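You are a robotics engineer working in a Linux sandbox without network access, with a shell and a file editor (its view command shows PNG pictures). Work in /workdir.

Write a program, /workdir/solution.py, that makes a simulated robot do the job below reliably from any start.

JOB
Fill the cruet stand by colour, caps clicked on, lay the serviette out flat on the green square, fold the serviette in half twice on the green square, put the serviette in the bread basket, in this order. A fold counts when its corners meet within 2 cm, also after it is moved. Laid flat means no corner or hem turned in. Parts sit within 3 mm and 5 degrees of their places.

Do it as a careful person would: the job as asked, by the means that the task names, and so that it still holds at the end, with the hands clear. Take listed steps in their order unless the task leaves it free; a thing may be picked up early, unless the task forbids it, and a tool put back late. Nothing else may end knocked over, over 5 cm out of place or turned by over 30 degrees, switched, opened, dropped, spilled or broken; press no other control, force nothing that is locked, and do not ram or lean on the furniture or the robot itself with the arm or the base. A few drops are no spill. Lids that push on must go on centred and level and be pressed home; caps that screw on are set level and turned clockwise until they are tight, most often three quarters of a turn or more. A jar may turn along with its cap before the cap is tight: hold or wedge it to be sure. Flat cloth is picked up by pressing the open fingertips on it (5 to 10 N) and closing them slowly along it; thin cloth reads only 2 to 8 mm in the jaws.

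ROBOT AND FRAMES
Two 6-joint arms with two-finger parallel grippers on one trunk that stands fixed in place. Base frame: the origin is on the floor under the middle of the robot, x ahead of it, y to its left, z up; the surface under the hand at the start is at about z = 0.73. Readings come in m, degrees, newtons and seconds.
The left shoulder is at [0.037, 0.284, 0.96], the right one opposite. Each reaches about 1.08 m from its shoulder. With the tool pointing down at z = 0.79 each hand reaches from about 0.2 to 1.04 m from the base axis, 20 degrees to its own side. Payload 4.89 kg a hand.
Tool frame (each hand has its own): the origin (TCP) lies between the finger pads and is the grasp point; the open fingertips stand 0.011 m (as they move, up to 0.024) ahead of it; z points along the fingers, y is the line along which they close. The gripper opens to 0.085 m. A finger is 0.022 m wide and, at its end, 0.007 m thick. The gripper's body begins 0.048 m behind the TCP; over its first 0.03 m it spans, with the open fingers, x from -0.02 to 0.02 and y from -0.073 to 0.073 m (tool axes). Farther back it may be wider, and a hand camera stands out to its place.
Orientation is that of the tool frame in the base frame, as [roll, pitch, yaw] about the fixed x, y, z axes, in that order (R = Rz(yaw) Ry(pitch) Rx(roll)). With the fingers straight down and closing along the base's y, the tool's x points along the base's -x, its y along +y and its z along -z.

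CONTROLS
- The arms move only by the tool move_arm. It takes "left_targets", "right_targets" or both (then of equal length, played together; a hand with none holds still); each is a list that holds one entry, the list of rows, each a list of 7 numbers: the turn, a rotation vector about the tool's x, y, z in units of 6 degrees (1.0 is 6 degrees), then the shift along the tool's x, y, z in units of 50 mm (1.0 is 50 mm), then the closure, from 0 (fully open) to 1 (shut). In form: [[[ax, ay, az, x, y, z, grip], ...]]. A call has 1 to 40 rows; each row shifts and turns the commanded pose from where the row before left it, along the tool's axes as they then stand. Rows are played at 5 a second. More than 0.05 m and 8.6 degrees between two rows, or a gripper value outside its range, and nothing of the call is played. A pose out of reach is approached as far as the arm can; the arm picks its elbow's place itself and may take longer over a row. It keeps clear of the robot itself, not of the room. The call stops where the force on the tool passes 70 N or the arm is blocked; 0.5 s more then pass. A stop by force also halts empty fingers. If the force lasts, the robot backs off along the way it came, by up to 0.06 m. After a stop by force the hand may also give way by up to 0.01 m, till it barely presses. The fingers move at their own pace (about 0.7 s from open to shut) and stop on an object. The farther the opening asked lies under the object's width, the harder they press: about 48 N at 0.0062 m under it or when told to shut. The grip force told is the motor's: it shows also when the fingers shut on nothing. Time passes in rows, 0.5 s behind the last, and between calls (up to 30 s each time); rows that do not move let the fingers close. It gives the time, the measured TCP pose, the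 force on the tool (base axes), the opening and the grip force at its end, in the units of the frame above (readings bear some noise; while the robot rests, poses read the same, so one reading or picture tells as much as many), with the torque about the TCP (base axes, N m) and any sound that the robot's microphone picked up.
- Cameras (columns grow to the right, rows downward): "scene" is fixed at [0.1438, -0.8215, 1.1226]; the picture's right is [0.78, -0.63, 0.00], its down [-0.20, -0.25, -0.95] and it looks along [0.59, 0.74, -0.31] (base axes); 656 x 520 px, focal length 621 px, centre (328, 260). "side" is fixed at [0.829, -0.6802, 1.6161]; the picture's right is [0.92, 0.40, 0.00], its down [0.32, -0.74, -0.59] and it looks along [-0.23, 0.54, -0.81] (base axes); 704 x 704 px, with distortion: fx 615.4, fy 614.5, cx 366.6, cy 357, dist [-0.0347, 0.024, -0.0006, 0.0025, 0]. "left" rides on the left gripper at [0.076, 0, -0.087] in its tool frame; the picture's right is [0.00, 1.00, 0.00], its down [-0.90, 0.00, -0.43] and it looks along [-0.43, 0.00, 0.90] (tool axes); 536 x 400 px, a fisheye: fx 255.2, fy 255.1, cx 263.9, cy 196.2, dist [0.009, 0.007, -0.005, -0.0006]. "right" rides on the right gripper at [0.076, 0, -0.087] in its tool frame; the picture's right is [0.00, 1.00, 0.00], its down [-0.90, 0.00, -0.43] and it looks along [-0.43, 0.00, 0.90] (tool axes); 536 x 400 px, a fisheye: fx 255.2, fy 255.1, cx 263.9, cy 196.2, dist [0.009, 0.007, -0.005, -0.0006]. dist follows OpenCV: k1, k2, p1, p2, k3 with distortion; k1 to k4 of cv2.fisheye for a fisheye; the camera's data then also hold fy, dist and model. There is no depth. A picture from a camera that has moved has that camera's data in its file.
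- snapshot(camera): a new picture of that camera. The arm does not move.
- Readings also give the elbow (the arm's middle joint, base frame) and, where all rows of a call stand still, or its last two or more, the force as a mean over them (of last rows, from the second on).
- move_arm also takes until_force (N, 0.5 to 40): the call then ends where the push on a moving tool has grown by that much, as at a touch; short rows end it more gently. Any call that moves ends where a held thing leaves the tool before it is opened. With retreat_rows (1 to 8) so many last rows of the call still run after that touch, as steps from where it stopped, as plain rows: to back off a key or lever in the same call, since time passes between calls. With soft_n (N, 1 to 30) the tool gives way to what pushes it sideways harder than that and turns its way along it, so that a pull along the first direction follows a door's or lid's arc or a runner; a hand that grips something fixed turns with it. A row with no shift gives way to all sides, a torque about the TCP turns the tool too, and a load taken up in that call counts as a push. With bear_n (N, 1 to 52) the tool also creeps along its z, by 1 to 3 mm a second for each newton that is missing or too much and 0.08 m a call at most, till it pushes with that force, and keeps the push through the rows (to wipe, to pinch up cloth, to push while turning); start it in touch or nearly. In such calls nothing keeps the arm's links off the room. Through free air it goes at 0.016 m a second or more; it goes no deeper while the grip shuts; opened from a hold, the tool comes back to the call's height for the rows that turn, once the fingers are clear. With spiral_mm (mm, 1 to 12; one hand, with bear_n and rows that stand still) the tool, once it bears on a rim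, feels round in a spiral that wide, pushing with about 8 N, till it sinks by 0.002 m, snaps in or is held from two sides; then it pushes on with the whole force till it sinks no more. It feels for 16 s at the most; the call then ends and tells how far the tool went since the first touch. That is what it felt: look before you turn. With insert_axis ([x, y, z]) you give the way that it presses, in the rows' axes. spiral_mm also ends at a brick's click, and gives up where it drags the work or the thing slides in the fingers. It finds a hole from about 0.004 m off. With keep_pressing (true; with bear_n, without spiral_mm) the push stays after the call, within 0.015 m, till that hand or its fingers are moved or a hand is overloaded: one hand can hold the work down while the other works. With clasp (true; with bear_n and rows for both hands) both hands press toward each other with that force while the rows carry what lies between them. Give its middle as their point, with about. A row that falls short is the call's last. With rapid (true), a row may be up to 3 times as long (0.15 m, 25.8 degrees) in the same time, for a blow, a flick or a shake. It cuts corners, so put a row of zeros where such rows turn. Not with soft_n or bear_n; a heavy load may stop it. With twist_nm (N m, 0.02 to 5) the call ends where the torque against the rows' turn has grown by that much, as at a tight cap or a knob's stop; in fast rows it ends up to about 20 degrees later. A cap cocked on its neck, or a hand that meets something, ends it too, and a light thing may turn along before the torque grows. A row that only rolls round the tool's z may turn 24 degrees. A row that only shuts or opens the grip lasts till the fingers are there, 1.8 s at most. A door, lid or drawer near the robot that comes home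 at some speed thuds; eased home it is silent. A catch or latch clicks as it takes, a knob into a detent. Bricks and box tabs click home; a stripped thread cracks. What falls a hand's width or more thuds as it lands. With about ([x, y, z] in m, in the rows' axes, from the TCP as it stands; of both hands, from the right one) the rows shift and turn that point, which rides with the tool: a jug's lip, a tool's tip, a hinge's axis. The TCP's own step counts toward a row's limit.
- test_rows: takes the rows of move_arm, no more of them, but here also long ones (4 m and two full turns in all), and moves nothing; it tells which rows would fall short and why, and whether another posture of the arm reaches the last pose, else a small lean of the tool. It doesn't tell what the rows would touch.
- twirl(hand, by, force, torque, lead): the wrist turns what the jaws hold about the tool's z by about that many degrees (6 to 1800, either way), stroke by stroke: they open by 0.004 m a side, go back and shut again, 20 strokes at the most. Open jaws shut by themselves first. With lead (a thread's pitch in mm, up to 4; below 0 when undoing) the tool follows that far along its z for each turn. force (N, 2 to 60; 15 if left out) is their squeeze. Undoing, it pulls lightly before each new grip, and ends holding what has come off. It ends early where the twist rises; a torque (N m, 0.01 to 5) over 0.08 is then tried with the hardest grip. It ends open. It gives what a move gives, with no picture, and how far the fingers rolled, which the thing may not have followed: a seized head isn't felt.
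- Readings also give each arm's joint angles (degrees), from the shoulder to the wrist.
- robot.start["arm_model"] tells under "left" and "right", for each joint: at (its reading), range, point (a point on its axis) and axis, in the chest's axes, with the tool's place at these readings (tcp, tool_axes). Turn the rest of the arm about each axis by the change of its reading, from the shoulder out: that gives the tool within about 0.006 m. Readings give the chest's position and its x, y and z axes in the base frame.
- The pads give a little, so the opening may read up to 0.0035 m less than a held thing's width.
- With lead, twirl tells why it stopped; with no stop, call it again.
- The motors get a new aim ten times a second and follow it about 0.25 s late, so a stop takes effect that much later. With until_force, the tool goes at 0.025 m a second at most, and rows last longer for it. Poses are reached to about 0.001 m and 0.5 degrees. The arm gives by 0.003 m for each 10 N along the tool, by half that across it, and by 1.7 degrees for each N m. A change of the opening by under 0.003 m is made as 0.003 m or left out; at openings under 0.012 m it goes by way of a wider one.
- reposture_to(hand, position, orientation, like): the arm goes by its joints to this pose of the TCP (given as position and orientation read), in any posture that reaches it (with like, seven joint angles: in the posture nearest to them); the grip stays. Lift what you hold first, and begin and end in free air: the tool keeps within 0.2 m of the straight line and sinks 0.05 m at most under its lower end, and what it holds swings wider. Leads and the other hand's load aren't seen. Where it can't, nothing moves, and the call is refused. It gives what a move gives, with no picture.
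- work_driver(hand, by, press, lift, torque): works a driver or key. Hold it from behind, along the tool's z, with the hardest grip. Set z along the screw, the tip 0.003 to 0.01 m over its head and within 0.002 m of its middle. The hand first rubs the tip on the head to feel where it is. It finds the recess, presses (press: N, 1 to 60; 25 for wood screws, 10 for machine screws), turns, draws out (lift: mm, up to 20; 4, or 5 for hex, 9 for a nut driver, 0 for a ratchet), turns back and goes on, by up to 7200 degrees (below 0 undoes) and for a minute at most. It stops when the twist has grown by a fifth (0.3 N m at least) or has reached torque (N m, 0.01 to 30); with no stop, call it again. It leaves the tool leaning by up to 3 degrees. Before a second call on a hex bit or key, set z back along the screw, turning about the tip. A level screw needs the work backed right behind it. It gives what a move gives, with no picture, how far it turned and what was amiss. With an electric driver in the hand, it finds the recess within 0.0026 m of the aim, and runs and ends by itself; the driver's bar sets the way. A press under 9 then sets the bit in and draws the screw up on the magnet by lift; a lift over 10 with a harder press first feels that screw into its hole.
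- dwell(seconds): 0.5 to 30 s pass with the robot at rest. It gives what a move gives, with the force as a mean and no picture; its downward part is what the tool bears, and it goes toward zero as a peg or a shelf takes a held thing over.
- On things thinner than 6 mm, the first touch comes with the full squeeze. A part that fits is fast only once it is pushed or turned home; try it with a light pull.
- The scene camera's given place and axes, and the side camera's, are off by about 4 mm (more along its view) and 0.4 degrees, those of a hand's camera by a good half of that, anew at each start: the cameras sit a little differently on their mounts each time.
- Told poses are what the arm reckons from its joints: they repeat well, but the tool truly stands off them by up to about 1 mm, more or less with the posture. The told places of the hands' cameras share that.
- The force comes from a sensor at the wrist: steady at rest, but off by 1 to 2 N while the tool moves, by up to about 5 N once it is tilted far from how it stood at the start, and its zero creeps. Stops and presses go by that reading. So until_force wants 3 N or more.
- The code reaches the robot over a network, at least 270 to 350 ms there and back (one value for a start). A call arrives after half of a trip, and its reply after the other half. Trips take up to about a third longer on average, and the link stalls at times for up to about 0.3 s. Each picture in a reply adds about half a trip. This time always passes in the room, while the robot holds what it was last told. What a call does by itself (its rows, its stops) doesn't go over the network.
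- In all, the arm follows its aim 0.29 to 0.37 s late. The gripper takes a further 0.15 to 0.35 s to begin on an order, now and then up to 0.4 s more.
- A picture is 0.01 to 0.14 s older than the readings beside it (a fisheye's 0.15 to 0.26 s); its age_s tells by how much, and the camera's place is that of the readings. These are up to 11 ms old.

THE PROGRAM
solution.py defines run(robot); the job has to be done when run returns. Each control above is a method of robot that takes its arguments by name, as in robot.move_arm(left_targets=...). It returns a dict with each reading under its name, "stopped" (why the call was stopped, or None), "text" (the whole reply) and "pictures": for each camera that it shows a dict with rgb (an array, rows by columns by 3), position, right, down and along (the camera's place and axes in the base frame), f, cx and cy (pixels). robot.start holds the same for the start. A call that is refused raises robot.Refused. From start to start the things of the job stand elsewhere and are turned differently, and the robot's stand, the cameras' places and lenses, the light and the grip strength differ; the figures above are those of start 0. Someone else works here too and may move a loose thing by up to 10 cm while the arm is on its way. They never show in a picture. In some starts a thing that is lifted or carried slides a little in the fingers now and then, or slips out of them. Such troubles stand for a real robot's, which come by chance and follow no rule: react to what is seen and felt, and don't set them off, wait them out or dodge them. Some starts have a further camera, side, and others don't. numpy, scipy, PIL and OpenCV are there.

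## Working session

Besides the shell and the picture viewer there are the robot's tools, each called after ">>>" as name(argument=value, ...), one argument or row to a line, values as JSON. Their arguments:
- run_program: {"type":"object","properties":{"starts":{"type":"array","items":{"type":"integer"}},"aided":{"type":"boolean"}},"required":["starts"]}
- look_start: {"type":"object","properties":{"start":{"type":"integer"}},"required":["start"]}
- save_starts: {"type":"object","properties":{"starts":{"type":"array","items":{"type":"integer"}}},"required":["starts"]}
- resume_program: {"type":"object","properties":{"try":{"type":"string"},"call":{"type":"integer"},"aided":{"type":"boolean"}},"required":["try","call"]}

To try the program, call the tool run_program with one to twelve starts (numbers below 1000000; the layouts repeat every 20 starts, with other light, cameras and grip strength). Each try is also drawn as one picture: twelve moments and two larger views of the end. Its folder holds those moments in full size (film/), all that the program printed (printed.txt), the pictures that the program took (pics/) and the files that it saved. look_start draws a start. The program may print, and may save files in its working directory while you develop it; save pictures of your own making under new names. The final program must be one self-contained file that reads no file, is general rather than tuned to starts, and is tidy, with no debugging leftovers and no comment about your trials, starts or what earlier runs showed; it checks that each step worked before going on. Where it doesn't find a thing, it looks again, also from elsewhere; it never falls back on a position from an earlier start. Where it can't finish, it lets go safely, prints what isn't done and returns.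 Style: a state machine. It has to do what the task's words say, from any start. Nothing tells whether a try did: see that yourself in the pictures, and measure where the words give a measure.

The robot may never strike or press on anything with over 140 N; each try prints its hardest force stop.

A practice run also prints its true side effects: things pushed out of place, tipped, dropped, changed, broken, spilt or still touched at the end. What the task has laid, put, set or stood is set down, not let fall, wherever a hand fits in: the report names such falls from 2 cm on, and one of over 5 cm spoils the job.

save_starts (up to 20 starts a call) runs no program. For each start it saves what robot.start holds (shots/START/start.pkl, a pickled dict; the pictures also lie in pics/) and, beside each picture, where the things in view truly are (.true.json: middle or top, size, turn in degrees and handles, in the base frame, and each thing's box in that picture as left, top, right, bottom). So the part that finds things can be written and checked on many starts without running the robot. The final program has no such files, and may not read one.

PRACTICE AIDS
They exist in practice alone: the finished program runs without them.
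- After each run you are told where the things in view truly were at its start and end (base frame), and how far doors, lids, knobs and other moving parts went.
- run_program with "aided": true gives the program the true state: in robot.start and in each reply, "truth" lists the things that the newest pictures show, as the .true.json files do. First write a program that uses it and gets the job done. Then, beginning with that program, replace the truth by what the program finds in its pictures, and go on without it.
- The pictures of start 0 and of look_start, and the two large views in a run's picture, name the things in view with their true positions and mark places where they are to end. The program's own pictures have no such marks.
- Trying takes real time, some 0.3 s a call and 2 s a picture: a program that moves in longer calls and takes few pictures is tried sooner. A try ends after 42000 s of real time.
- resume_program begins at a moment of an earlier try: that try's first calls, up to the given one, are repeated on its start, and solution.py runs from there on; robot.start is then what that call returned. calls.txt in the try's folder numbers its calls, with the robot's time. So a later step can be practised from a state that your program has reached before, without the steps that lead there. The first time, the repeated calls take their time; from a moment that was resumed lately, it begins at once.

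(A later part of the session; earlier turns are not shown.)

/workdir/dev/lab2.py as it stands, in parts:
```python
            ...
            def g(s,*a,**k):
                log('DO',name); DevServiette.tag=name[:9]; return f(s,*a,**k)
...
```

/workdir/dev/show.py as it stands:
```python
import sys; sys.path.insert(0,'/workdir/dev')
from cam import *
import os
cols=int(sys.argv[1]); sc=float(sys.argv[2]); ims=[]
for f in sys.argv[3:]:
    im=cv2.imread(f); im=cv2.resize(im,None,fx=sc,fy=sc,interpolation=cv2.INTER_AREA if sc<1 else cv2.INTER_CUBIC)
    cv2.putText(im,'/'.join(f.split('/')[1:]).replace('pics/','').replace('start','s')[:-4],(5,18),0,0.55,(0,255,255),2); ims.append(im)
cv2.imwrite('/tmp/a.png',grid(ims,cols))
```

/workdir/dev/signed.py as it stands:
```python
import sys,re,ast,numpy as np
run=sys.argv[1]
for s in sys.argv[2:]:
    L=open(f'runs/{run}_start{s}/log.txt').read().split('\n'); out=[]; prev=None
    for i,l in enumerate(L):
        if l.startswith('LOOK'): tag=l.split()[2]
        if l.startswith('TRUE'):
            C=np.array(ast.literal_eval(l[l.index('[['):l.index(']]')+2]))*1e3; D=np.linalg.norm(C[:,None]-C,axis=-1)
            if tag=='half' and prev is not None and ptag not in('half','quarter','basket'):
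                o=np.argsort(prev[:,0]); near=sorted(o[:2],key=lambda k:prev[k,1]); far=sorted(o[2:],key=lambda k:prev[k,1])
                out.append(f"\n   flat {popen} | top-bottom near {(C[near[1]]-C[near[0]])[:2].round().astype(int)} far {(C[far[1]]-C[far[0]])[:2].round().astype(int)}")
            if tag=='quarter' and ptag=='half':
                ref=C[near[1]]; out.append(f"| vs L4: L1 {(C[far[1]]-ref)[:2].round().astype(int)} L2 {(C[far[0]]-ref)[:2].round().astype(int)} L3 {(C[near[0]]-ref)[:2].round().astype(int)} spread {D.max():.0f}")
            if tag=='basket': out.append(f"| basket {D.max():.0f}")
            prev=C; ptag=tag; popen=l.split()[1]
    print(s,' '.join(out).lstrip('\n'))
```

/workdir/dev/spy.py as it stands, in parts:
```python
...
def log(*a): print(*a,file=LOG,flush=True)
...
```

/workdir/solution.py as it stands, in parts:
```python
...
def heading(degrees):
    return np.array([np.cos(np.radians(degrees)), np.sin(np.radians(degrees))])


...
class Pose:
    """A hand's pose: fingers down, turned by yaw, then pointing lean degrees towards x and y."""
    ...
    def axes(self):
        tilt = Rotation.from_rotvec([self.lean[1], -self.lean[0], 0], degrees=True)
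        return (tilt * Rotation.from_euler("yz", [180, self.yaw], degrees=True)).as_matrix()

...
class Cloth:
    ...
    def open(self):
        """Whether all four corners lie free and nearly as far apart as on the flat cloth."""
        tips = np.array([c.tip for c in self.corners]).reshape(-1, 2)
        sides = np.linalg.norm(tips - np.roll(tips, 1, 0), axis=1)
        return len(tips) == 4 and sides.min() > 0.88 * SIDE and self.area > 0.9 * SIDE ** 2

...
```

```bash
cd /workdir; sed -n '86,97p' runs/014_start15/log.txt | cut -c1-330; echo; grep -n -A8 'DO square_up' runs/014_start13/log.txt | grep -v -e TRUE -e LOOK| cut -c1-250; echo; grep -n -A8 'DO square_up' runs/014_start20/log.txt | grep -v -e TRUE -e LOOK| cut -c1-250
```

```text
#65 t1891 c161.8 mv {'bear_n': 4}  L[0.4835, 0.4354, 0.7573] F[0.5, 0.5, 0.2] w0.0 R[0.4895, 0.1723, 0.7553] F[0.3, 0.7, 4.2] w0.0
#66 t1916 c163.5 mv {'bear_n': 4}  L[0.4838, 0.4356, 0.755] F[0.4, 0.6, 4.3] w0.0 R[0.4894, 0.1722, 0.7553] F[0.3, 0.5, 4.1] w0.0
#67 t1941 c165.3 mv {'bear_n': 4}  L[0.4594, 0.4387, 0.7551] F[1.3, -1.0, 4.3] w0.0 R[0.458, 0.1618, 0.7551] F[1.4, 1.7, 3.1] w0.0
#68 t1953 c166.7 mv   L[0.4586, 0.4381, 0.794] F[0.5, 0.9, -0.7] w0.0 R[0.458, 0.1622, 0.7944] F[0.2, -0.1, 0.3] w0.0
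#69 t1970 c171.1 mv   R[0.4803, -0.3732, 1.0735] F[0.3, 0.3, -0.1] w0.0399
#70 t1981 c174.5 mv   L[0.6709, 0.2955, 1.0718] F[0.5, 0.5, -0.2] w0.0851
#71 t1984 c174.5 snapshot {'camera': 'left'} 
LOOK 6 square_up A0.0876 4 4 open True flat True box [0.295 0.295] -0.003 0.004 [([0.441, 0.15], 0.9, 0.0, [0.036, 0.023]), ([0.734, 0.143], 0.93, 0.0, [0.034, 0.033]), ([0.736, 0.441], 0.93, 0.0, [0.026, 0.034]), ([0.44, 0.449], 0.93, 0.0, [0.023, 0.024])]
TRUE 0.99 0.737 [[0.73, 0.149, 0.737], [0.737, 0.437, 0.733], [0.441, 0.447, 0.734], [0.441, 0.152, 0.731]] sides [0.289, 0.288, 0.296, 0.295] diags 0.415 0.411
flat True 5 0.99 t 1984
DO fold_once
#72 t2016 c181.2 mv   L[0.7141, 0.3022, 0.7563] F[0.3, 0.3, -0.1] w0.0403 R[0.4622, 0.2977, 0.7541] F[-0.2, -0.9, 28.3] w0.0315

66:DO square_up
67-#51 t1122 c111.6 test_rows   every row is in reach
68-#52 t1144 c117.8 mv   L[0.8192, 0.2858, 0.7578] F[-0.4, 0.1, 0.8] w0.0 R[0.5537, 0.2721, 0.7605] F[-1.3, 0.2, 1.2] w0.0
69-#53 t1167 c119.5 mv {'bear_n': 4}  L[0.8193, 0.2858, 0.7539] F[-0.4, 0.6, 4.0] w0.0 R[0.5539, 0.2728, 0.7583] F[-1.2, -0.7, 3.2] w0.0
70-#54 t1202 c122.1 mv {'bear_n': 4}  L[0.8317, 0.434, 0.754] F[0.3, -0.8, 4.2] w0.0 R[0.5634, 0.425, 0.7602] F[-0.7, 0.2, 0.3] w0.0
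71-#55 t1218 c123.4 mv   L[0.8314, 0.4343, 0.7914] F[0.0, 0.0, -0.5] w0.0 R[0.5637, 0.4254, 0.7991] F[-0.1, -0.5, 0.1] w0.0
72-#56 t1238 c129.2 mv   R[0.481, -0.3796, 1.0612] F[-0.8, 0.2, -0.7] w0.04
73-#57 t1249 c132.3 mv   L[0.7644, 0.2838, 1.0749] F[0.2, 0.0, -0.3] w0.0848
74-#58 t1253 c132.3 snapshot {'camera': 'left'} 
--
79:DO square_up
80-#61 t1265 c134.7 test_rows   every row is in reach
81-#62 t1284 c140.5 mv   L[0.5769, 0.3707, 0.7587] F[-0.1, 0.2, 0.2] w0.0 R[0.6418, 0.1193, 0.7569] F[-0.2, -0.3, -0.2] w0.0
82-#63 t1309 c142.3 mv {'bear_n': 4}  L[0.5765, 0.3701, 0.7544] F[-0.2, -0.1, 3.7] w0.0 R[0.6416, 0.1191, 0.756] F[-2.0, -1.3, 3.8] w0.0
83-#64 t1342 c144.2 mv {'bear_n': 4}  L[0.567, 0.4306, 0.7543] F[-0.4, -1.7, 3.1] w0.0 R[0.5684, 0.1665, 0.7561] F[0.5, -0.8, 3.1] w0.0
84-#65 t1358 c145.6 mv   L[0.5659, 0.4309, 0.793] F[0.1, 0.4, -0.1] w0.0 R[0.5673, 0.1669, 0.7937] F[-0.7, 0.9, -0.1] w0.0
85-#66 t1374 c149.9 mv   R[0.4799, -0.3799, 1.06] F[-0.7, -0.6, -0.4] w0.0404
86-#67 t1385 c153.3 mv   L[0.7801, 0.2997, 1.074] F[0.0, 0.2, -0.5] w0.0852
87-#68 t1389 c153.3 snapshot {'camera': 'left'} 

151:DO square_up
152-#119 t2344 c253.8 test_rows   every row is in reach
153-#120 t2363 c260.1 mv   L[0.6086, 0.4588, 0.7566] F[0.5, -0.3, -0.2] w0.0 R[0.6988, 0.2296, 0.8014] F[0.2, -0.4, 0.1] w0.0
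154-#121 t2382 c261.9 mv {'bear_n': 4}  L[0.6085, 0.4589, 0.7554] F[-1.2, -1.1, 6.3] w0.0 R[0.6986, 0.2294, 0.7949] F[0.4, -0.3, 0.0] w0.0
155-#122 t2403 c263.7 mv {'bear_n': 4}  L[0.6086, 0.4589, 0.7555] F[-0.3, -0.9, 2.4] w0.0 R[0.6992, 0.2304, 0.7886] F[1.1, -0.3, 0.0] w0.0
156-#123 t2421 c265.5 mv {'bear_n': 4}  L[0.6086, 0.4589, 0.7555] F[-0.1, -0.7, 2.5] w0.0 R[0.6987, 0.2303, 0.7816] F[0.9, -0.4, 0.1] w0.0
157-#124 t2445 c267.7 mv {'bear_n': 4}  L[0.5685, 0.4804, 0.7555] F[1.4, -1.8, 4.1] w0.0 R[0.59, 0.2368, 0.7743] F[0.4, -0.1, 0.3] w0.0
158-#125 t2457 c269.1 mv   L[0.5677, 0.4803, 0.7937] F[1.0, -0.1, -1.4] w0.0 R[0.5906, 0.2341, 0.8137] F[0.0, -0.6, -0.1] w0.0
159-#126 t2474 c273.9 mv   R[0.456, -0.3916, 1.014] F[0.0, -0.3, -0.3] w0.04
```

```bash
cd /workdir; python3 dev/show.py 3 1.2 runs/014_start17/look_08.png runs/014_start17/look_10.png runs/014_start23/look_09.png runs/014_start23/look_11.png runs/014_start20/look_10.png runs/014_start12/look_10.png; for s in 17 23 20 12; do grep -e TRUE runs/014_start$s/log.txt | tail -3 | cut -c1-200; done
```

```text
TRUE 0.98 0.738 [[0.753, 0.393, 0.731], [0.467, 0.394, 0.732], [0.466, 0.101, 0.734], [0.747, 0.121, 0.731]] sides [0.272, 0.286, 0.293, 0.282] diags 0.409 0.391
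TRUE 0.98 0.738 [[0.738, 0.391, 0.731], [0.454, 0.386, 0.731], [0.459, 0.092, 0.736], [0.738, 0.121, 0.731]] sides [0.27, 0.284, 0.294, 0.281] diags 0.409 0.388
TRUE 0.97 0.741 [[0.75, 0.398, 0.732], [0.465, 0.395, 0.731], [0.47, 0.104, 0.741], [0.746, 0.121, 0.731]] sides [0.277, 0.285, 0.291, 0.277] diags 0.406 0.392
TRUE 0.97 0.741 [[0.475, 0.453, 0.74], [0.462, 0.162, 0.741], [0.751, 0.139, 0.731], [0.756, 0.428, 0.731]] sides [0.282, 0.291, 0.29, 0.289] diags 0.418 0.396
TRUE 0.97 0.745 [[0.473, 0.443, 0.734], [0.467, 0.157, 0.745], [0.751, 0.13, 0.731], [0.764, 0.419, 0.731]] sides [0.292, 0.286, 0.285, 0.289] diags 0.419 0.396
TRUE 0.98 0.741 [[0.473, 0.446, 0.734], [0.458, 0.153, 0.736], [0.749, 0.131, 0.731], [0.765, 0.419, 0.731]] sides [0.293, 0.293, 0.292, 0.288] diags 0.419 0.406
TRUE 0.68 0.767 [[0.806, 0.335, 0.731], [0.548, 0.217, 0.746], [0.532, 0.076, 0.738], [0.823, 0.077, 0.731]] sides [0.259, 0.284, 0.142, 0.291] diags 0.377 0.309
TRUE 0.95 0.743 [[0.867, 0.566, 0.731], [0.589, 0.471, 0.736], [0.665, 0.202, 0.738], [0.945, 0.287, 0.731]] sides [0.29, 0.294, 0.28, 0.293] diags 0.416 0.401
TRUE 0.98 0.738 [[0.832, 0.581, 0.731], [0.55, 0.492, 0.732], [0.636, 0.213, 0.738], [0.916, 0.305, 0.731]] sides [0.288, 0.296, 0.292, 0.295] diags 0.417 0.411
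TRUE 0.86 0.753 [[0.598, 0.131, 0.731], [0.761, -0.018, 0.731], [0.99, 0.161, 0.731], [0.764, 0.303, 0.731]] sides [0.239, 0.221, 0.291, 0.267] diags 0.393 0.321
TRUE 0.99 0.741 [[0.529, 0.226, 0.735], [0.771, 0.07, 0.731], [0.933, 0.317, 0.731], [0.69, 0.432, 0.731]] sides [0.261, 0.288, 0.295, 0.269] diags 0.414 0.371
TRUE 0.98 0.741 [[0.565, 0.401, 0.738], [0.537, 0.109, 0.731], [0.822, 0.073, 0.731], [0.827, 0.35, 0.731]] sides [0.267, 0.293, 0.287, 0.277] diags 0.417 0.377
```

View /tmp/a.png

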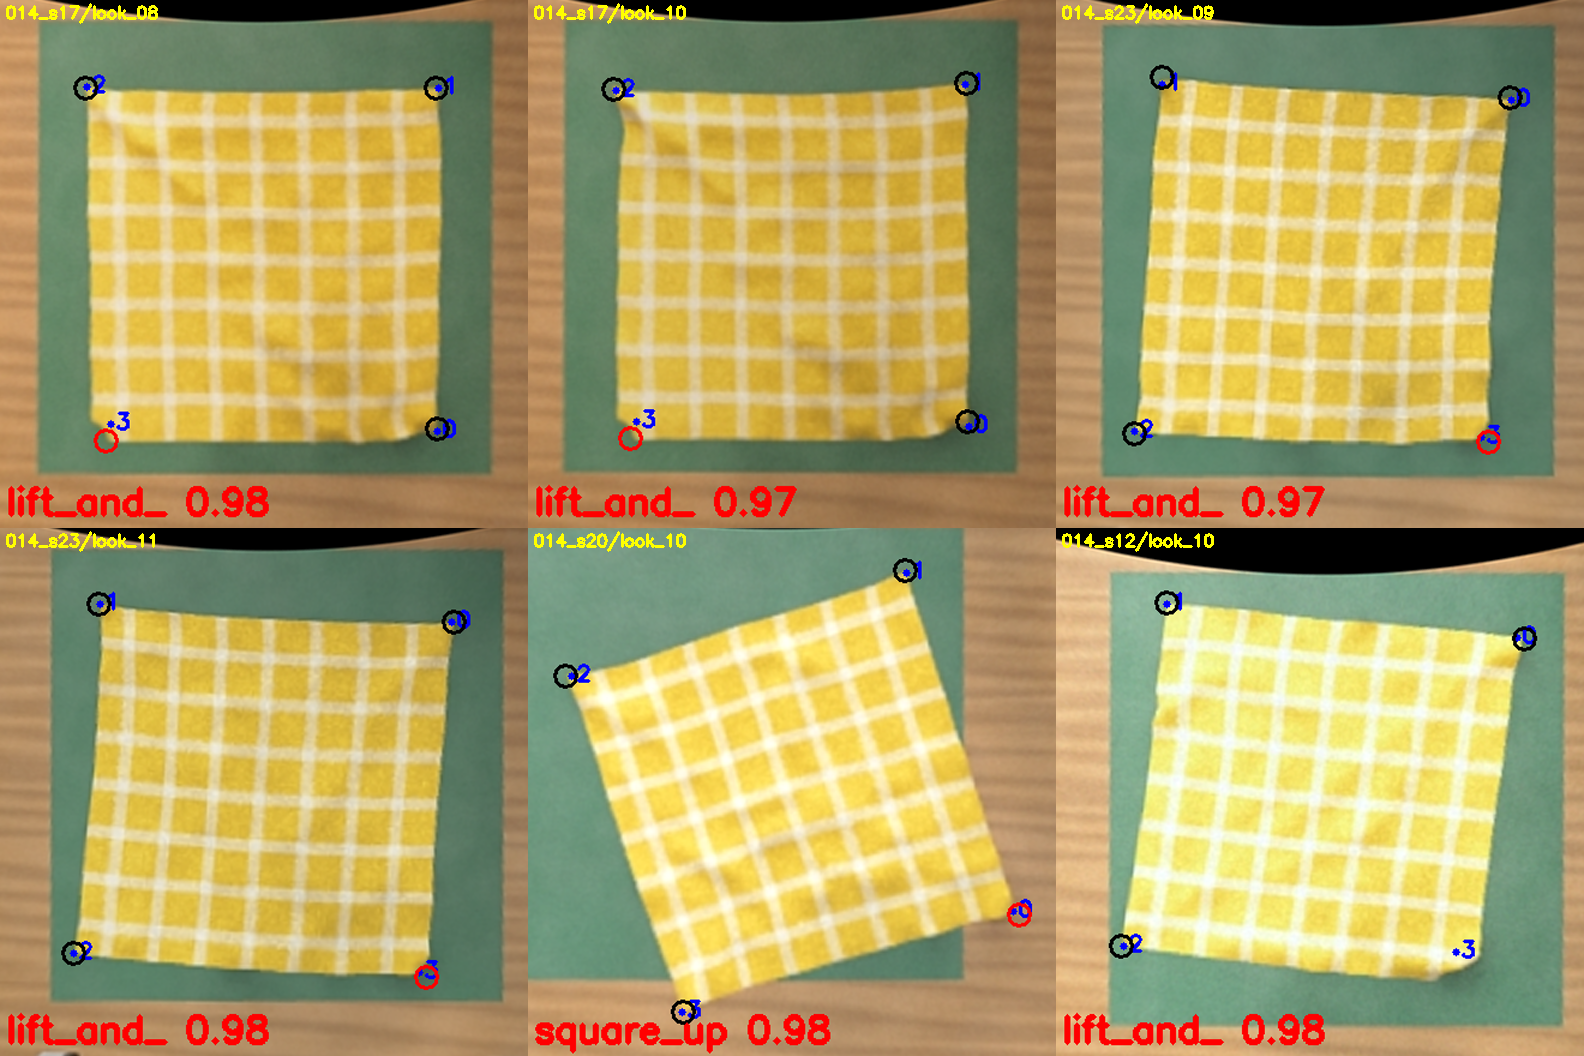

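```bash
cd /workdir; for s in 12 13 14 15 16 17 18 19 20 21 22 23; do echo -n "$s: "; grep -E '^#[0-9]+ t[0-9]+ c[0-9.]+ mv   R\[0.4[0-9]*, -0.3' runs/014_start$s/log.txt | sed -E 's/^(#[0-9]+).*R\[([^]]*)\].*/\1 \2/' | awk '{gsub(",",""); printf "%s(%.0f %.0f %.0f) ",$1,($2-0.48)*1000,($3+0.38)*1000,($4-1.06)*1000}'; echo; done; sed -n '139,151p' runs/014_start20/log.txt | grep -v -e TRUE -e LOOK | cut -c1-300; head -c 600 runs/014_start20/calls.txt
```

```text
12: #1(-0 0 0) #38(0 3 3) #52(2 -1 1) #118(1 5 5) 
13: #1(0 0 -0) #48(0 0 1) #56(1 0 1) #66(-0 0 0) #77(1 -0 1) #90(2 0 1) 
14: #36(1 6 6) #55(-0 5 8) #69(-1 6 8) #82(-1 6 10) 
15: #1(0 -0 -0) #34(-1 5 6) #52(0 8 12) #60(1 8 16) #69(0 7 13) #83(-1 8 14) 
16: #1(0 0 -0) #60(0 1 1) #68(-0 1 2) #76(0 1 1) #87(-0 0 1) #100(-0 2 2) 
17: #1(-0 -0 -0) #76(3 5 9) #94(7 11 19) #97(-0 -1 0) #113(9 13 22) #116(-1 -1 1) 
18: #1(-0 1 -0) #60(-1 2 1) #68(-4 0 2) #80(-3 1 2) #91(-2 0 1) #104(-0 1 1) 
19: #1(-0 0 -1) #54(-0 -0 0) 
20: #1(-1 0 0) #64(-0 1 0) #90(-17 -4 -29) #93(1 -3 -0) #126(-24 -12 -46) #129(1 -5 0) 
21: #1(0 -1 -0) #60(-3 3 0) #78(-6 1 -1) #96(1 -1 -2) #107(0 -1 -3) #120(2 -1 -3) 
22: #1(-0 0 -0) #61(-1 1 -0) 
23: #1(-1 1 -0) #88(-1 4 7) #105(2 9 16) #124(4 12 23) #127(0 -0 1) 
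DO tease
#111 t2248 c241.6 mv   L[0.7984, 0.3208, 0.7576] F[0.6, -0.1, -0.1] w0.0
#112 t2269 c243.4 mv {'bear_n': 4}  L[0.7986, 0.3207, 0.7558] F[-0.5, -0.6, 6.0] w0.0
#113 t2308 c246.8 mv {'bear_n': 4}  L[0.8596, 0.5517, 0.7556] F[0.5, -2.6, 4.9] w0.0
#114 t2320 c248.2 mv   L[0.8593, 0.5529, 0.7928] F[0.9, 0.1, -1.1] w0.0
#115 t2331 c251.4 mv   L[0.7908, 0.3858, 1.074] F[0.6, -0.1, -0.9] w0.0853
#116 t2334 c251.4 snapshot {'camera': 'left'} 
#117 t2339 c253.8 mv   L[0.8209, 0.3821, 1.1043] F[0.8, -0.4, -1.3] w0.0853
#118 t2342 c253.8 snapshot {'camera': 'left'} 
DO square_up
1 2.5 s move_arm
2 4.7 s move_arm
3 5.0 s snapshot
4 7.6 s move_arm
5 8.0 s snapshot
6 12.2 s move_arm
7 12.5 s snapshot
8 16.7 s move_arm
9 17.0 s snapshot
10 21.1 s move_arm
11 21.5 s snapshot
12 26.1 s move_arm
13 26.6 s snapshot
14 29.3 s move_arm
15 29.6 s snapshot
16 33.2 s move_arm
17 35.0 s move_arm
18 38.4 s move_arm
19 39.8 s move_arm
20 43.0 s move_arm
21 43.3 s snapshot
22 46.2 s move_arm
23 46.5 s snapshot
24 49.0 s move_arm
25 49.4 s snapshot
26 52.9 s move_arm
27 54.9 s move_arm
28 58.4 s move_arm
29 59.8 s move_arm
30 63.0 s move_arm
31 63.3 s snapshot
32 65.9 s move_arm
33 66.
```

```bash
cd /workdir; ls runs/014_start20/pics | head -30; cat > /tmp/t.py <<'E'
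import sys,json,glob; sys.path.insert(0,'/workdir'); import numpy as np
import solution as S
from scipy.spatial.transform import Rotation as R
M=np.array([[0,1,0],[-0.9,0,-0.43],[-0.43,0,0.9]]).T
M=R.from_matrix(M).as_matrix()
for s in (12,15,17,20,23):
    out=[]
    for f in sorted(glob.glob(f'runs/014_start{s}/pics/*left.json')):
        p=json.load(open(f)); A=R.from_matrix(np.array([p[k] for k in('right','down','along')]).T).as_matrix()
        T=A@M.T
        best=min((R.from_matrix(T@S.Pose(np.zeros(3),y,tuple(-7*S.heading(y))).axes.T).as_rotvec(degrees=True) for y in(0,90,-90)),key=np.linalg.norm)
        out.append(str(best.round(2).tolist()))
    print(s,' '.join(out[:16]))
E
python3 /tmp/t.py
```

```text
000_left.json
000_left.png
000_right.json
000_right.png
000_scene.json
000_scene.png
000_side.json
000_side.png
003_left.json
003_left.png
006_left.json
006_left.png
009_left.json
009_left.png
011_left.json
011_left.png
014_left.json
014_left.png
016_left.json
016_left.png
019_left.json
019_left.png
027_left.json
027_left.png
030_left.json
030_left.png
032_left.json
032_left.png
040_left.json
040_left.png
12 [0.03, -6.95, 0.03] [-0.18, -0.07, -0.1] [-0.17, -0.06, -0.13] [0.05, 0.03, -0.08] [-0.15, -0.02, 0.06] [-0.19, 0.01, 0.15] [-3.41, -4.78, 0.08] [-2.86, -2.68, 0.16] [0.12, -0.13, 0.13] [-1.81, -3.46, 0.07] [0.26, 0.18, 0.04] [0.76, -0.15, -0.11] [0.74, -0.14, -0.13] [0.72, 0.18, -0.16] [0.72, 0.17, -0.18] [0.09, -1.83, 0.11]
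15 [0.09, -6.88, -0.06] [-0.12, -0.07, 0.33] [0.11, -0.09, 0.14] [-0.16, 0.16, 0.02] [0.05, 0.1, 0.26] [0.12, 0.04, -0.06] [0.13, 0.06, -0.08] [-0.09, -0.05, 0.15] [-0.11, -0.04, 0.14] [1.07, 0.08, -0.15] [1.07, 0.09, -0.12] [1.19, -0.11, 0.03] [1.32, 0.16, 0.02] [1.06, 0.27, 0.17] [1.1, 0.04, 0.04] [1.08, 0.06, 0.02]
17 [-0.04, -6.97, 0.09] [-0.11, -0.06, 0.0] [-0.03, -0.28, -0.07] [-0.22, -0.02, 0.17] [0.01, -0.03, 0.25] [0.07, -0.16, -0.08] [0.08, -0.17, -0.08] [-0.03, 0.04, 0.26] [-0.05, 0.06, 0.23] [-0.38, 0.04, 0.3] [0.01, -0.02, -0.17] [-0.03, -0.12, 0.1] [-0.04, -0.13, 0.11] [-0.19, -0.11, 0.06] [-0.19, -0.09, 0.08] [-0.01, 0.23, -0.03]
20 [0.0, -7.05, 0.08] [-0.11, -0.13, -0.02] [-0.1, -0.15, 0.0] [0.14, -0.09, -0.13] [0.02, 0.06, -0.06] [-0.22, 0.03, 0.14] [-0.22, -0.1, -0.01] [-0.22, -0.1, -0.02] [-0.14, -0.16, -0.11] [-1.14, -1.65, 0.01] [-0.13, -0.07, -0.06] [-0.11, -0.31, 0.18] [-0.11, -0.31, 0.2] [-1.27, -3.84, 0.36] [-0.57, -2.19, 0.29] [0.01, -0.23, 0.29]
23 [-0.08, -6.87, 0.02] [0.13, -0.08, -0.09] [0.13, 0.06, -0.29] [0.15, -0.05, -0.13] [-0.13, 0.07, -0.03] [-0.12, 0.07, -0.03] [-0.12, 0.09, -0.06] [0.22, 0.12, -0.26] [0.23, 0.11, -0.28] [0.15, 0.07, -0.17] [0.16, 0.06, -0.14] [-0.11, 0.01, -0.05] [-0.12, -0.0, -0.07] [-0.1, -0.01, -0.05] [0.07, 0.15, -0.23] [0.07, 0.13, -0.23]
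```

```bash
cd /workdir; python3 -c "import mujoco" 2>&1 | tail -1; nproc; for s in 12 13 14 15 16 17 18 19 20 21 22 23; do echo -n "$s: "; grep -E '^(DO|P )' runs/014_start$s/log.txt | grep -v -e tease -e square | awk '{if($1=="DO")printf "| %s ",substr($2,1,6); else printf "%s%.1f ",toupper(substr($2,1,1)),$3*1000}'; echo; done; python3 dev/signed.py 009 0 1 2 3 4 5 6 7 8 9 10 11 | cut -c1-200; python3 dev/show.py 3 1.0 runs/014_start{13,14,16,18,21}/shot_01.png
```

```text
2
12: | lift_a L1.6 R1.9 | lift_a L2.4 R1.3 | set_do | lift_a L1.9 R1.9 
13: | lift_a L1.6 R2.0 | fold_o L2.0 R2.0 | fold_t L2.8 R2.4 | put_in R4.4 
14: | lift_a L1.7 R2.0 | fold_o L2.0 R2.0 | fold_t R2.8 L5.9 | put_in R2.0 
15: | lift_a L2.4 R1.8 | lift_a L2.1 R2.1 | fold_o L1.0 R2.1 | set_do 
16: | lift_a L2.0 R1.7 | fold_o L2.0 R2.0 | fold_t L2.5 R2.8 | put_in R3.9 
17: | lift_a L2.0 R2.5 | lift_a L2.0 R2.0 | lift_a L2.0 R2.5 
18: | lift_a L2.1 R2.5 | fold_o L2.5 R2.1 | fold_t L4.4 R5.1 | put_in R2.9 
19: | lift_a L2.3 R1.7 | set_do 
20: | lift_a L1.9 R1.9 | lift_a L1.9 R1.9 
21: | lift_a L2.0 R2.4 | lift_a L2.4 R2.0 | lift_a L2.4 R1.6 | fold_o L2.0 R2.4 | fold_t L2.8 R4.0 | put_in R2.8 
22: | lift_a L3.2 R1.6 | set_do 
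23: | lift_a L2.0 R2.0 | lift_a L2.0 R2.0 | lift_a L2.0 R2.0 
0 
1    flat 0.99 | top-bottom near [-6 14] far [-4  9] | vs L4: L1 [6 7] L2 [11  1] L3 [ 11 -12] spread 20 | basket 21
2    flat 0.91 | top-bottom near [12  2] far [7 1] | vs L4: L1 [8 7] L2 [ 35 -46] L3 [ 38 -44] spread 59 | basket 84
3    flat 0.9 | top-bottom near [ 2 38] far [-24   1] | vs L4: L1 [ 13 -17] L2 [ 20 -68] L3 [ 13 -77] spread 78 | basket 169
4    flat 0.94 | top-bottom near [ 4 12] far [12 26] | vs L4: L1 [11 -1] L2 [  1 -23] L3 [ 9 -7] spread 25 | basket 30
5    flat 0.94 | top-bottom near [-2  1] far [-9  7] | vs L4: L1 [7 2] L2 [ 31 -33] L3 [-18 -49] spread 57 | basket 149
6    flat 0.94 | top-bottom near [-15   7] far [-13  29] | vs L4: L1 [ 5 20] L2 [ 52 -64] L3 [ 50 -74] spread 104 | basket 146
7    flat 0.88 | top-bottom near [11 67] far [-3 11] | vs L4: L1 [ 26 -24] L2 [  69 -162] L3 [ -18 -147] spread 176 | basket 157
8    flat 0.95 | top-bottom near [-16   9] far [-2  4] | vs L4: L1 [-24   4] L2 [  31 -156] L3 [ -78 -114] spread 169 | basket 171
9    flat 0.93 | top-bottom near [7 5] far [29 22] | vs L4: L1 [7 2] L2 [ 26 -68] L3 [ -4 -54] spread 76 | basket 145
10    flat 1.0 | top-bottom near [ 3 11] far [4 7] | vs L4: L1 [9 7] L2 [12 -6] L3 [ 9 -7] spread 14 | basket 61
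11    flat 0.92 | top-bottom near [ 9 16] far [10 -1] | vs L4: L1 [19  4] L2 [  43 -134] L3 [ -58 -118] spread 144 | basket 159
```

View /tmp/a.png

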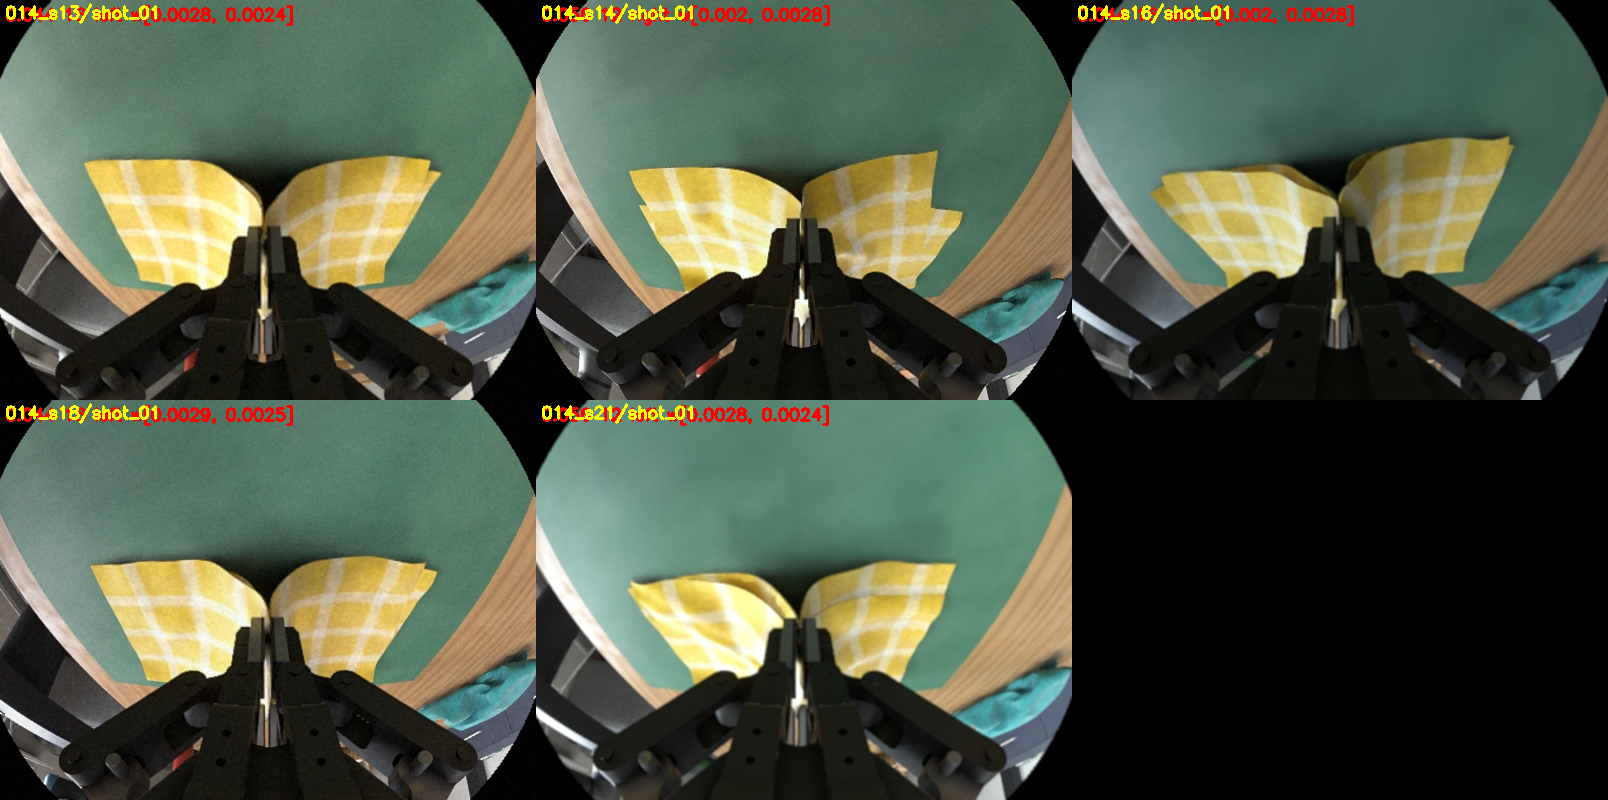

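```bash
cd /workdir; cat > /tmp/t.py <<'E'
import re,ast,numpy as np
def arr(l): return np.array(ast.literal_eval(l[l.index('[['):l.index(']]')+2]))*1e3
def pos(l,h):
    m=re.search(h+r'\[([^]]*)\]',l); return np.array(eval(m.group(1)))*1e3 if m else None
for s in (13,14,15,16,18,21):
    L=open(f'runs/014_start{s}/log.txt').read().split('\n')
    i=L.index('DO fold_once'); C=[arr(l) for l in L[:i] if l.startswith('TRUE')][-1][:,:2]
    seen=[l for l in L[:i] if l.startswith('LOOK')][-1]; T=np.array([c[0] for c in ast.literal_eval(seen[seen.index('[(['):])])*1e3
    E=np.array([T[np.argmin(np.linalg.norm(T-c,axis=1))]-c for c in C])
    o=np.argsort(C[:,0]); near=sorted(o[:2],key=lambda k:C[k,1]); far=sorted(o[2:],key=lambda k:C[k,1])
    mn,mf=C[near].mean(0),C[far].mean(0); u=(mf-mn)/np.linalg.norm(mf-mn); v=np.array([-u[1],u[0]])
    P={}
    for k in range(i,i+9):
        if L[k].startswith('P '): h=L[k][2].upper(); P[h]=pos(L[k-1],h)[:2]
    hemn=C[near[1]]-C[near[0]]; hemf=C[far[1]]-C[far[0]]
    H=[arr(l) for l in L[i:] if l.startswith('TRUE')][0][:,:2]
    print(s,'d near %.1f far %.1f'%((P['R']-mn)@v,(P['L']-mf)@v),'inset %.0f %.0f'%((P['R']-mn)@u,(mf-P['L'])@u),'hem skew near %.1f far %.1f'%(hemn@u,hemf@u),'| result near',(H[near[1]]-H[near[0]]).round(),'far',(H[far[1]]-H[far[0]]).round(),'vision err',E.round().astype(int).tolist())
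E
python3 /tmp/t.py; grep -A9 'DO fold_once' runs/014_start14/log.txt | cut -c1-220;  grep -A12 'DO fold_twice' runs/014_start18/log.txt | cut -c1-220
```

```text
13 d near 4.0 far 3.4 inset 17 19 hem skew near -6.5 far -3.5 | result near [-7.  4.] far [-6.  8.] vision err [[-2, 1], [-2, -1], [-2, -3], [1, 1]]
DO fold_once
#58 t1371 c130.9 mv   L[0.7726, 0.2578, 0.7569] F[0.4, -0.5, 0.7] w0.0395 R[0.5199, 0.2474, 0.7526] F[-2.1, 0.9, 15.4] w0.0412
#59 t1397 c132.7 mv {'bear_n': 7}  L[0.7726, 0.2568, 0.7536] F[-1.5, -0.5, 7.8] w0.04
#60 t1444 c135.9 mv   L[0.7729, 0.2571, 0.7552] F[1.3, -1.3, 5.3] w0.0
#61 t1471 c137.9 mv   L[0.7722, 0.252, 0.7563] F[0.2, -0.8, -0.1] w0.04
#62 t1495 c139.7 mv {'bear_n': 12}  L[0.7729, 0.2518, 0.7536] F[-1.6, -1.9, 12.3] w0.0403
#63 t1548 c142.9 mv   L[0.7733, 0.2513, 0.7552] F[-0.4, -1.4, 11.0] w0.002
P left 0.002
#64 t1599 c145.3 mv {'bear_n': 7}  R[0.5202, 0.2469, 0.7529] F[0.3, 0.2, 7.1] w0.04
#65 t1668 c148.5 mv   R[0.5201, 0.2464, 0.7547] F[0.3, 1.0, 6.3] w0.002
DO fold_twice
#94 t2158 c223.6 mv   L[0.6021, 0.3334, 0.7576] F[-1.1, -0.2, 0.2] w0.0435 R[0.6012, 0.2137, 0.7563] F[0.1, 0.7, -0.1] w0.0431
#95 t2184 c225.3 mv {'bear_n': 16}  L[0.6027, 0.3317, 0.7552] F[-1.9, 2.1, 15.5] w0.0452
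#96 t2232 c228.6 mv   L[0.6024, 0.3317, 0.7577] F[-1.6, 0.4, 15.0] w0.0044
P left 0.0044
#97 t2274 c230.3 mv {'bear_n': 8}  R[0.602, 0.2154, 0.7554] F[-0.6, -1.6, 7.9] w0.0435
#98 t2342 c233.5 mv   R[0.6019, 0.215, 0.7576] F[-0.7, 2.2, 8.3] w0.0051
P right 0.0051
#99 t2388 c235.7 mv   L[0.6014, 0.3312, 0.7907] F[-0.7, -0.2, -0.5] w0.0029 R[0.6016, 0.2148, 0.7933] F[0.1, 1.2, -0.6] w0.0025
#100 t2398 c235.7 snapshot {'camera': 'left'} 
LAYERS [0.0029, 0.0025] [0.597 0.274] [0.3   0.149] [[482, 344, 732], [485, 342, 731], [718, 339, 734], [707, 344, 731]]
#101 t2512 c241.9 mv   L[0.5108, 0.3341, 0.7676] F[0.5, -3.6, 6.1] w0.0029 R[0.5096, 0.215, 0.7673] F[-0.1, 4.7, 6.6] w0.0025
#102 t2554 c244.5 mv   L[0.5109, 0.3336, 0.7688] F[-0.4, 0.1, -0.8] w0.0199 R[0.5097, 0.2155, 0.7688] F[0.5, -0.1, -0.3] w0.0196Traceback (most recent call last):
  File "/tmp/t.py", line 17, in <module>
    print(s,'d near %.1f far %.1f'%((P['R']-mn)@v,(P['L']-mf)@v),'inset %.0f %.0f'%((P['R']-mn)@u,(mf-P['L'])@u),'hem skew near %.1f far %.1f'%(hemn@u,hemf@u),'| result near',(H[near[1]]-H[near[0]]).round(),'far',(H[far[1]]-H[far[0]]).round(),'vision err',E.round().astype(int).tolist())
                                     ~^^^^^
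KeyError: 'R'
```

```bash
cd /workdir; sed -i 's/range(i,i+9)/range(i,i+11)/' /tmp/t.py; python3 /tmp/t.py
```

```text
13 d near 4.0 far 3.4 inset 17 19 hem skew near -6.5 far -3.5 | result near [-7.  4.] far [-6.  8.] vision err [[-2, 1], [-2, -1], [-2, -3], [1, 1]]
14 d near -2.3 far 0.5 inset 19 20 hem skew near -3.5 far 0.4 | result near [-16.  18.] far [-12.  40.] vision err [[-1, 0], [-2, -2], [0, -4], [-1, -2]]
15 d near -1.5 far 8.6 inset 21 19 hem skew near -6.6 far 0.6 | result near [-55. -32.] far [-61. 250.] vision err [[4, -6], [-1, 4], [-1, 2], [0, -2]]
16 d near 4.1 far 4.1 inset 20 18 hem skew near 6.5 far 6.5 | result near [6. 7.] far [5. 1.] vision err [[3, 3], [-2, 2], [0, -1], [0, -2]]
18 d near 3.9 far 3.7 inset 20 18 hem skew near -8.5 far -1.5 | result near [-8.  2.] far [-5.  5.] vision err [[-2, 1], [-3, -2], [2, -2], [-1, -1]]
21 d near 6.7 far 9.5 inset 17 18 hem skew near -10.8 far -8.8 | result near [5. 6.] far [  7. -25.] vision err [[-2, 3], [-3, 0], [0, 0], [4, 1]]
```

```bash
cd /workdir; cat > /tmp/t2.py <<'E'
import re,ast,numpy as np,glob
def arr(l): return np.array(ast.literal_eval(l[l.index('[['):l.index(']]')+2]))*1e3
for f in sorted(glob.glob('runs/009_*/log.txt')+glob.glob('runs/014_*/log.txt')):
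    out=[]
    for l in open(f):
        if l.startswith('LOOK'): tag=l.split()[2]
        if l.startswith('TRUE') and float(l.split()[1])>=0.97:
            C=arr(l); g=lambda a,b:np.linalg.norm(C[a]-C[b])
            out.append(f"{tag[:3]} {g(0,1):.0f},{g(1,2):.0f},{g(2,3):.0f},{g(3,0):.0f} d{g(0,2):.0f}/{g(1,3):.0f} z{''.join(str(int(min(9,c-730))) for c in C[:,2])}")
    if out: print(f[5:-8].replace('_start',' '),' | '.join(out))
E
python3 /tmp/t2.py
```

```text
009 1 las 293,286,296,295 d419/408 z1111
009 10 s3 293,293,294,295 d418/413 z1215
009 3 s5 291,287,278,279 d413/390 z1111
009 8 s2 289,293,292,289 d418/405 z1113 | s3 296,294,294,292 d420/411 z6211
014 12 tea 288,295,269,261 d414/371 z5111 | lif 293,287,277,267 d417/377 z8111
014 13 lif 289,292,293,292 d417/408 z1134 | squ 292,293,291,295 d418/410 z1134 | squ 294,293,289,296 d418/411 z1134
014 14 tea 287,287,288,293 d412/405 z1131 | squ 293,290,286,294 d412/410 z1141
014 15 squ 291,296,288,284 d414/406 z7361 | squ 288,296,295,289 d415/411 z7341
014 16 lif 290,291,285,295 d417/404 z1211 | squ 292,296,285,294 d419/407 z1211 | squ 293,294,293,293 d420/410 z1211
014 17 lif 286,293,282,272 d409/391 z1241 | lif 284,294,281,270 d409/388 z1161 | lif 285,291,277,277 d406/392 z2191
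014 18 lif 291,290,296,286 d414/409 z1141 | squ 292,289,293,292 d415/409 z1141 | squ 294,289,291,296 d417/410 z1141
014 20 squ 296,292,295,288 d417/411 z1281
014 21 lif 297,289,252,294 d387/412 z1115
014 23 lif 291,290,289,282 d418/397 z9911 | lif 286,286,289,292 d419/396 z4911 | lif 293,292,288,293 d419/406 z4611
```

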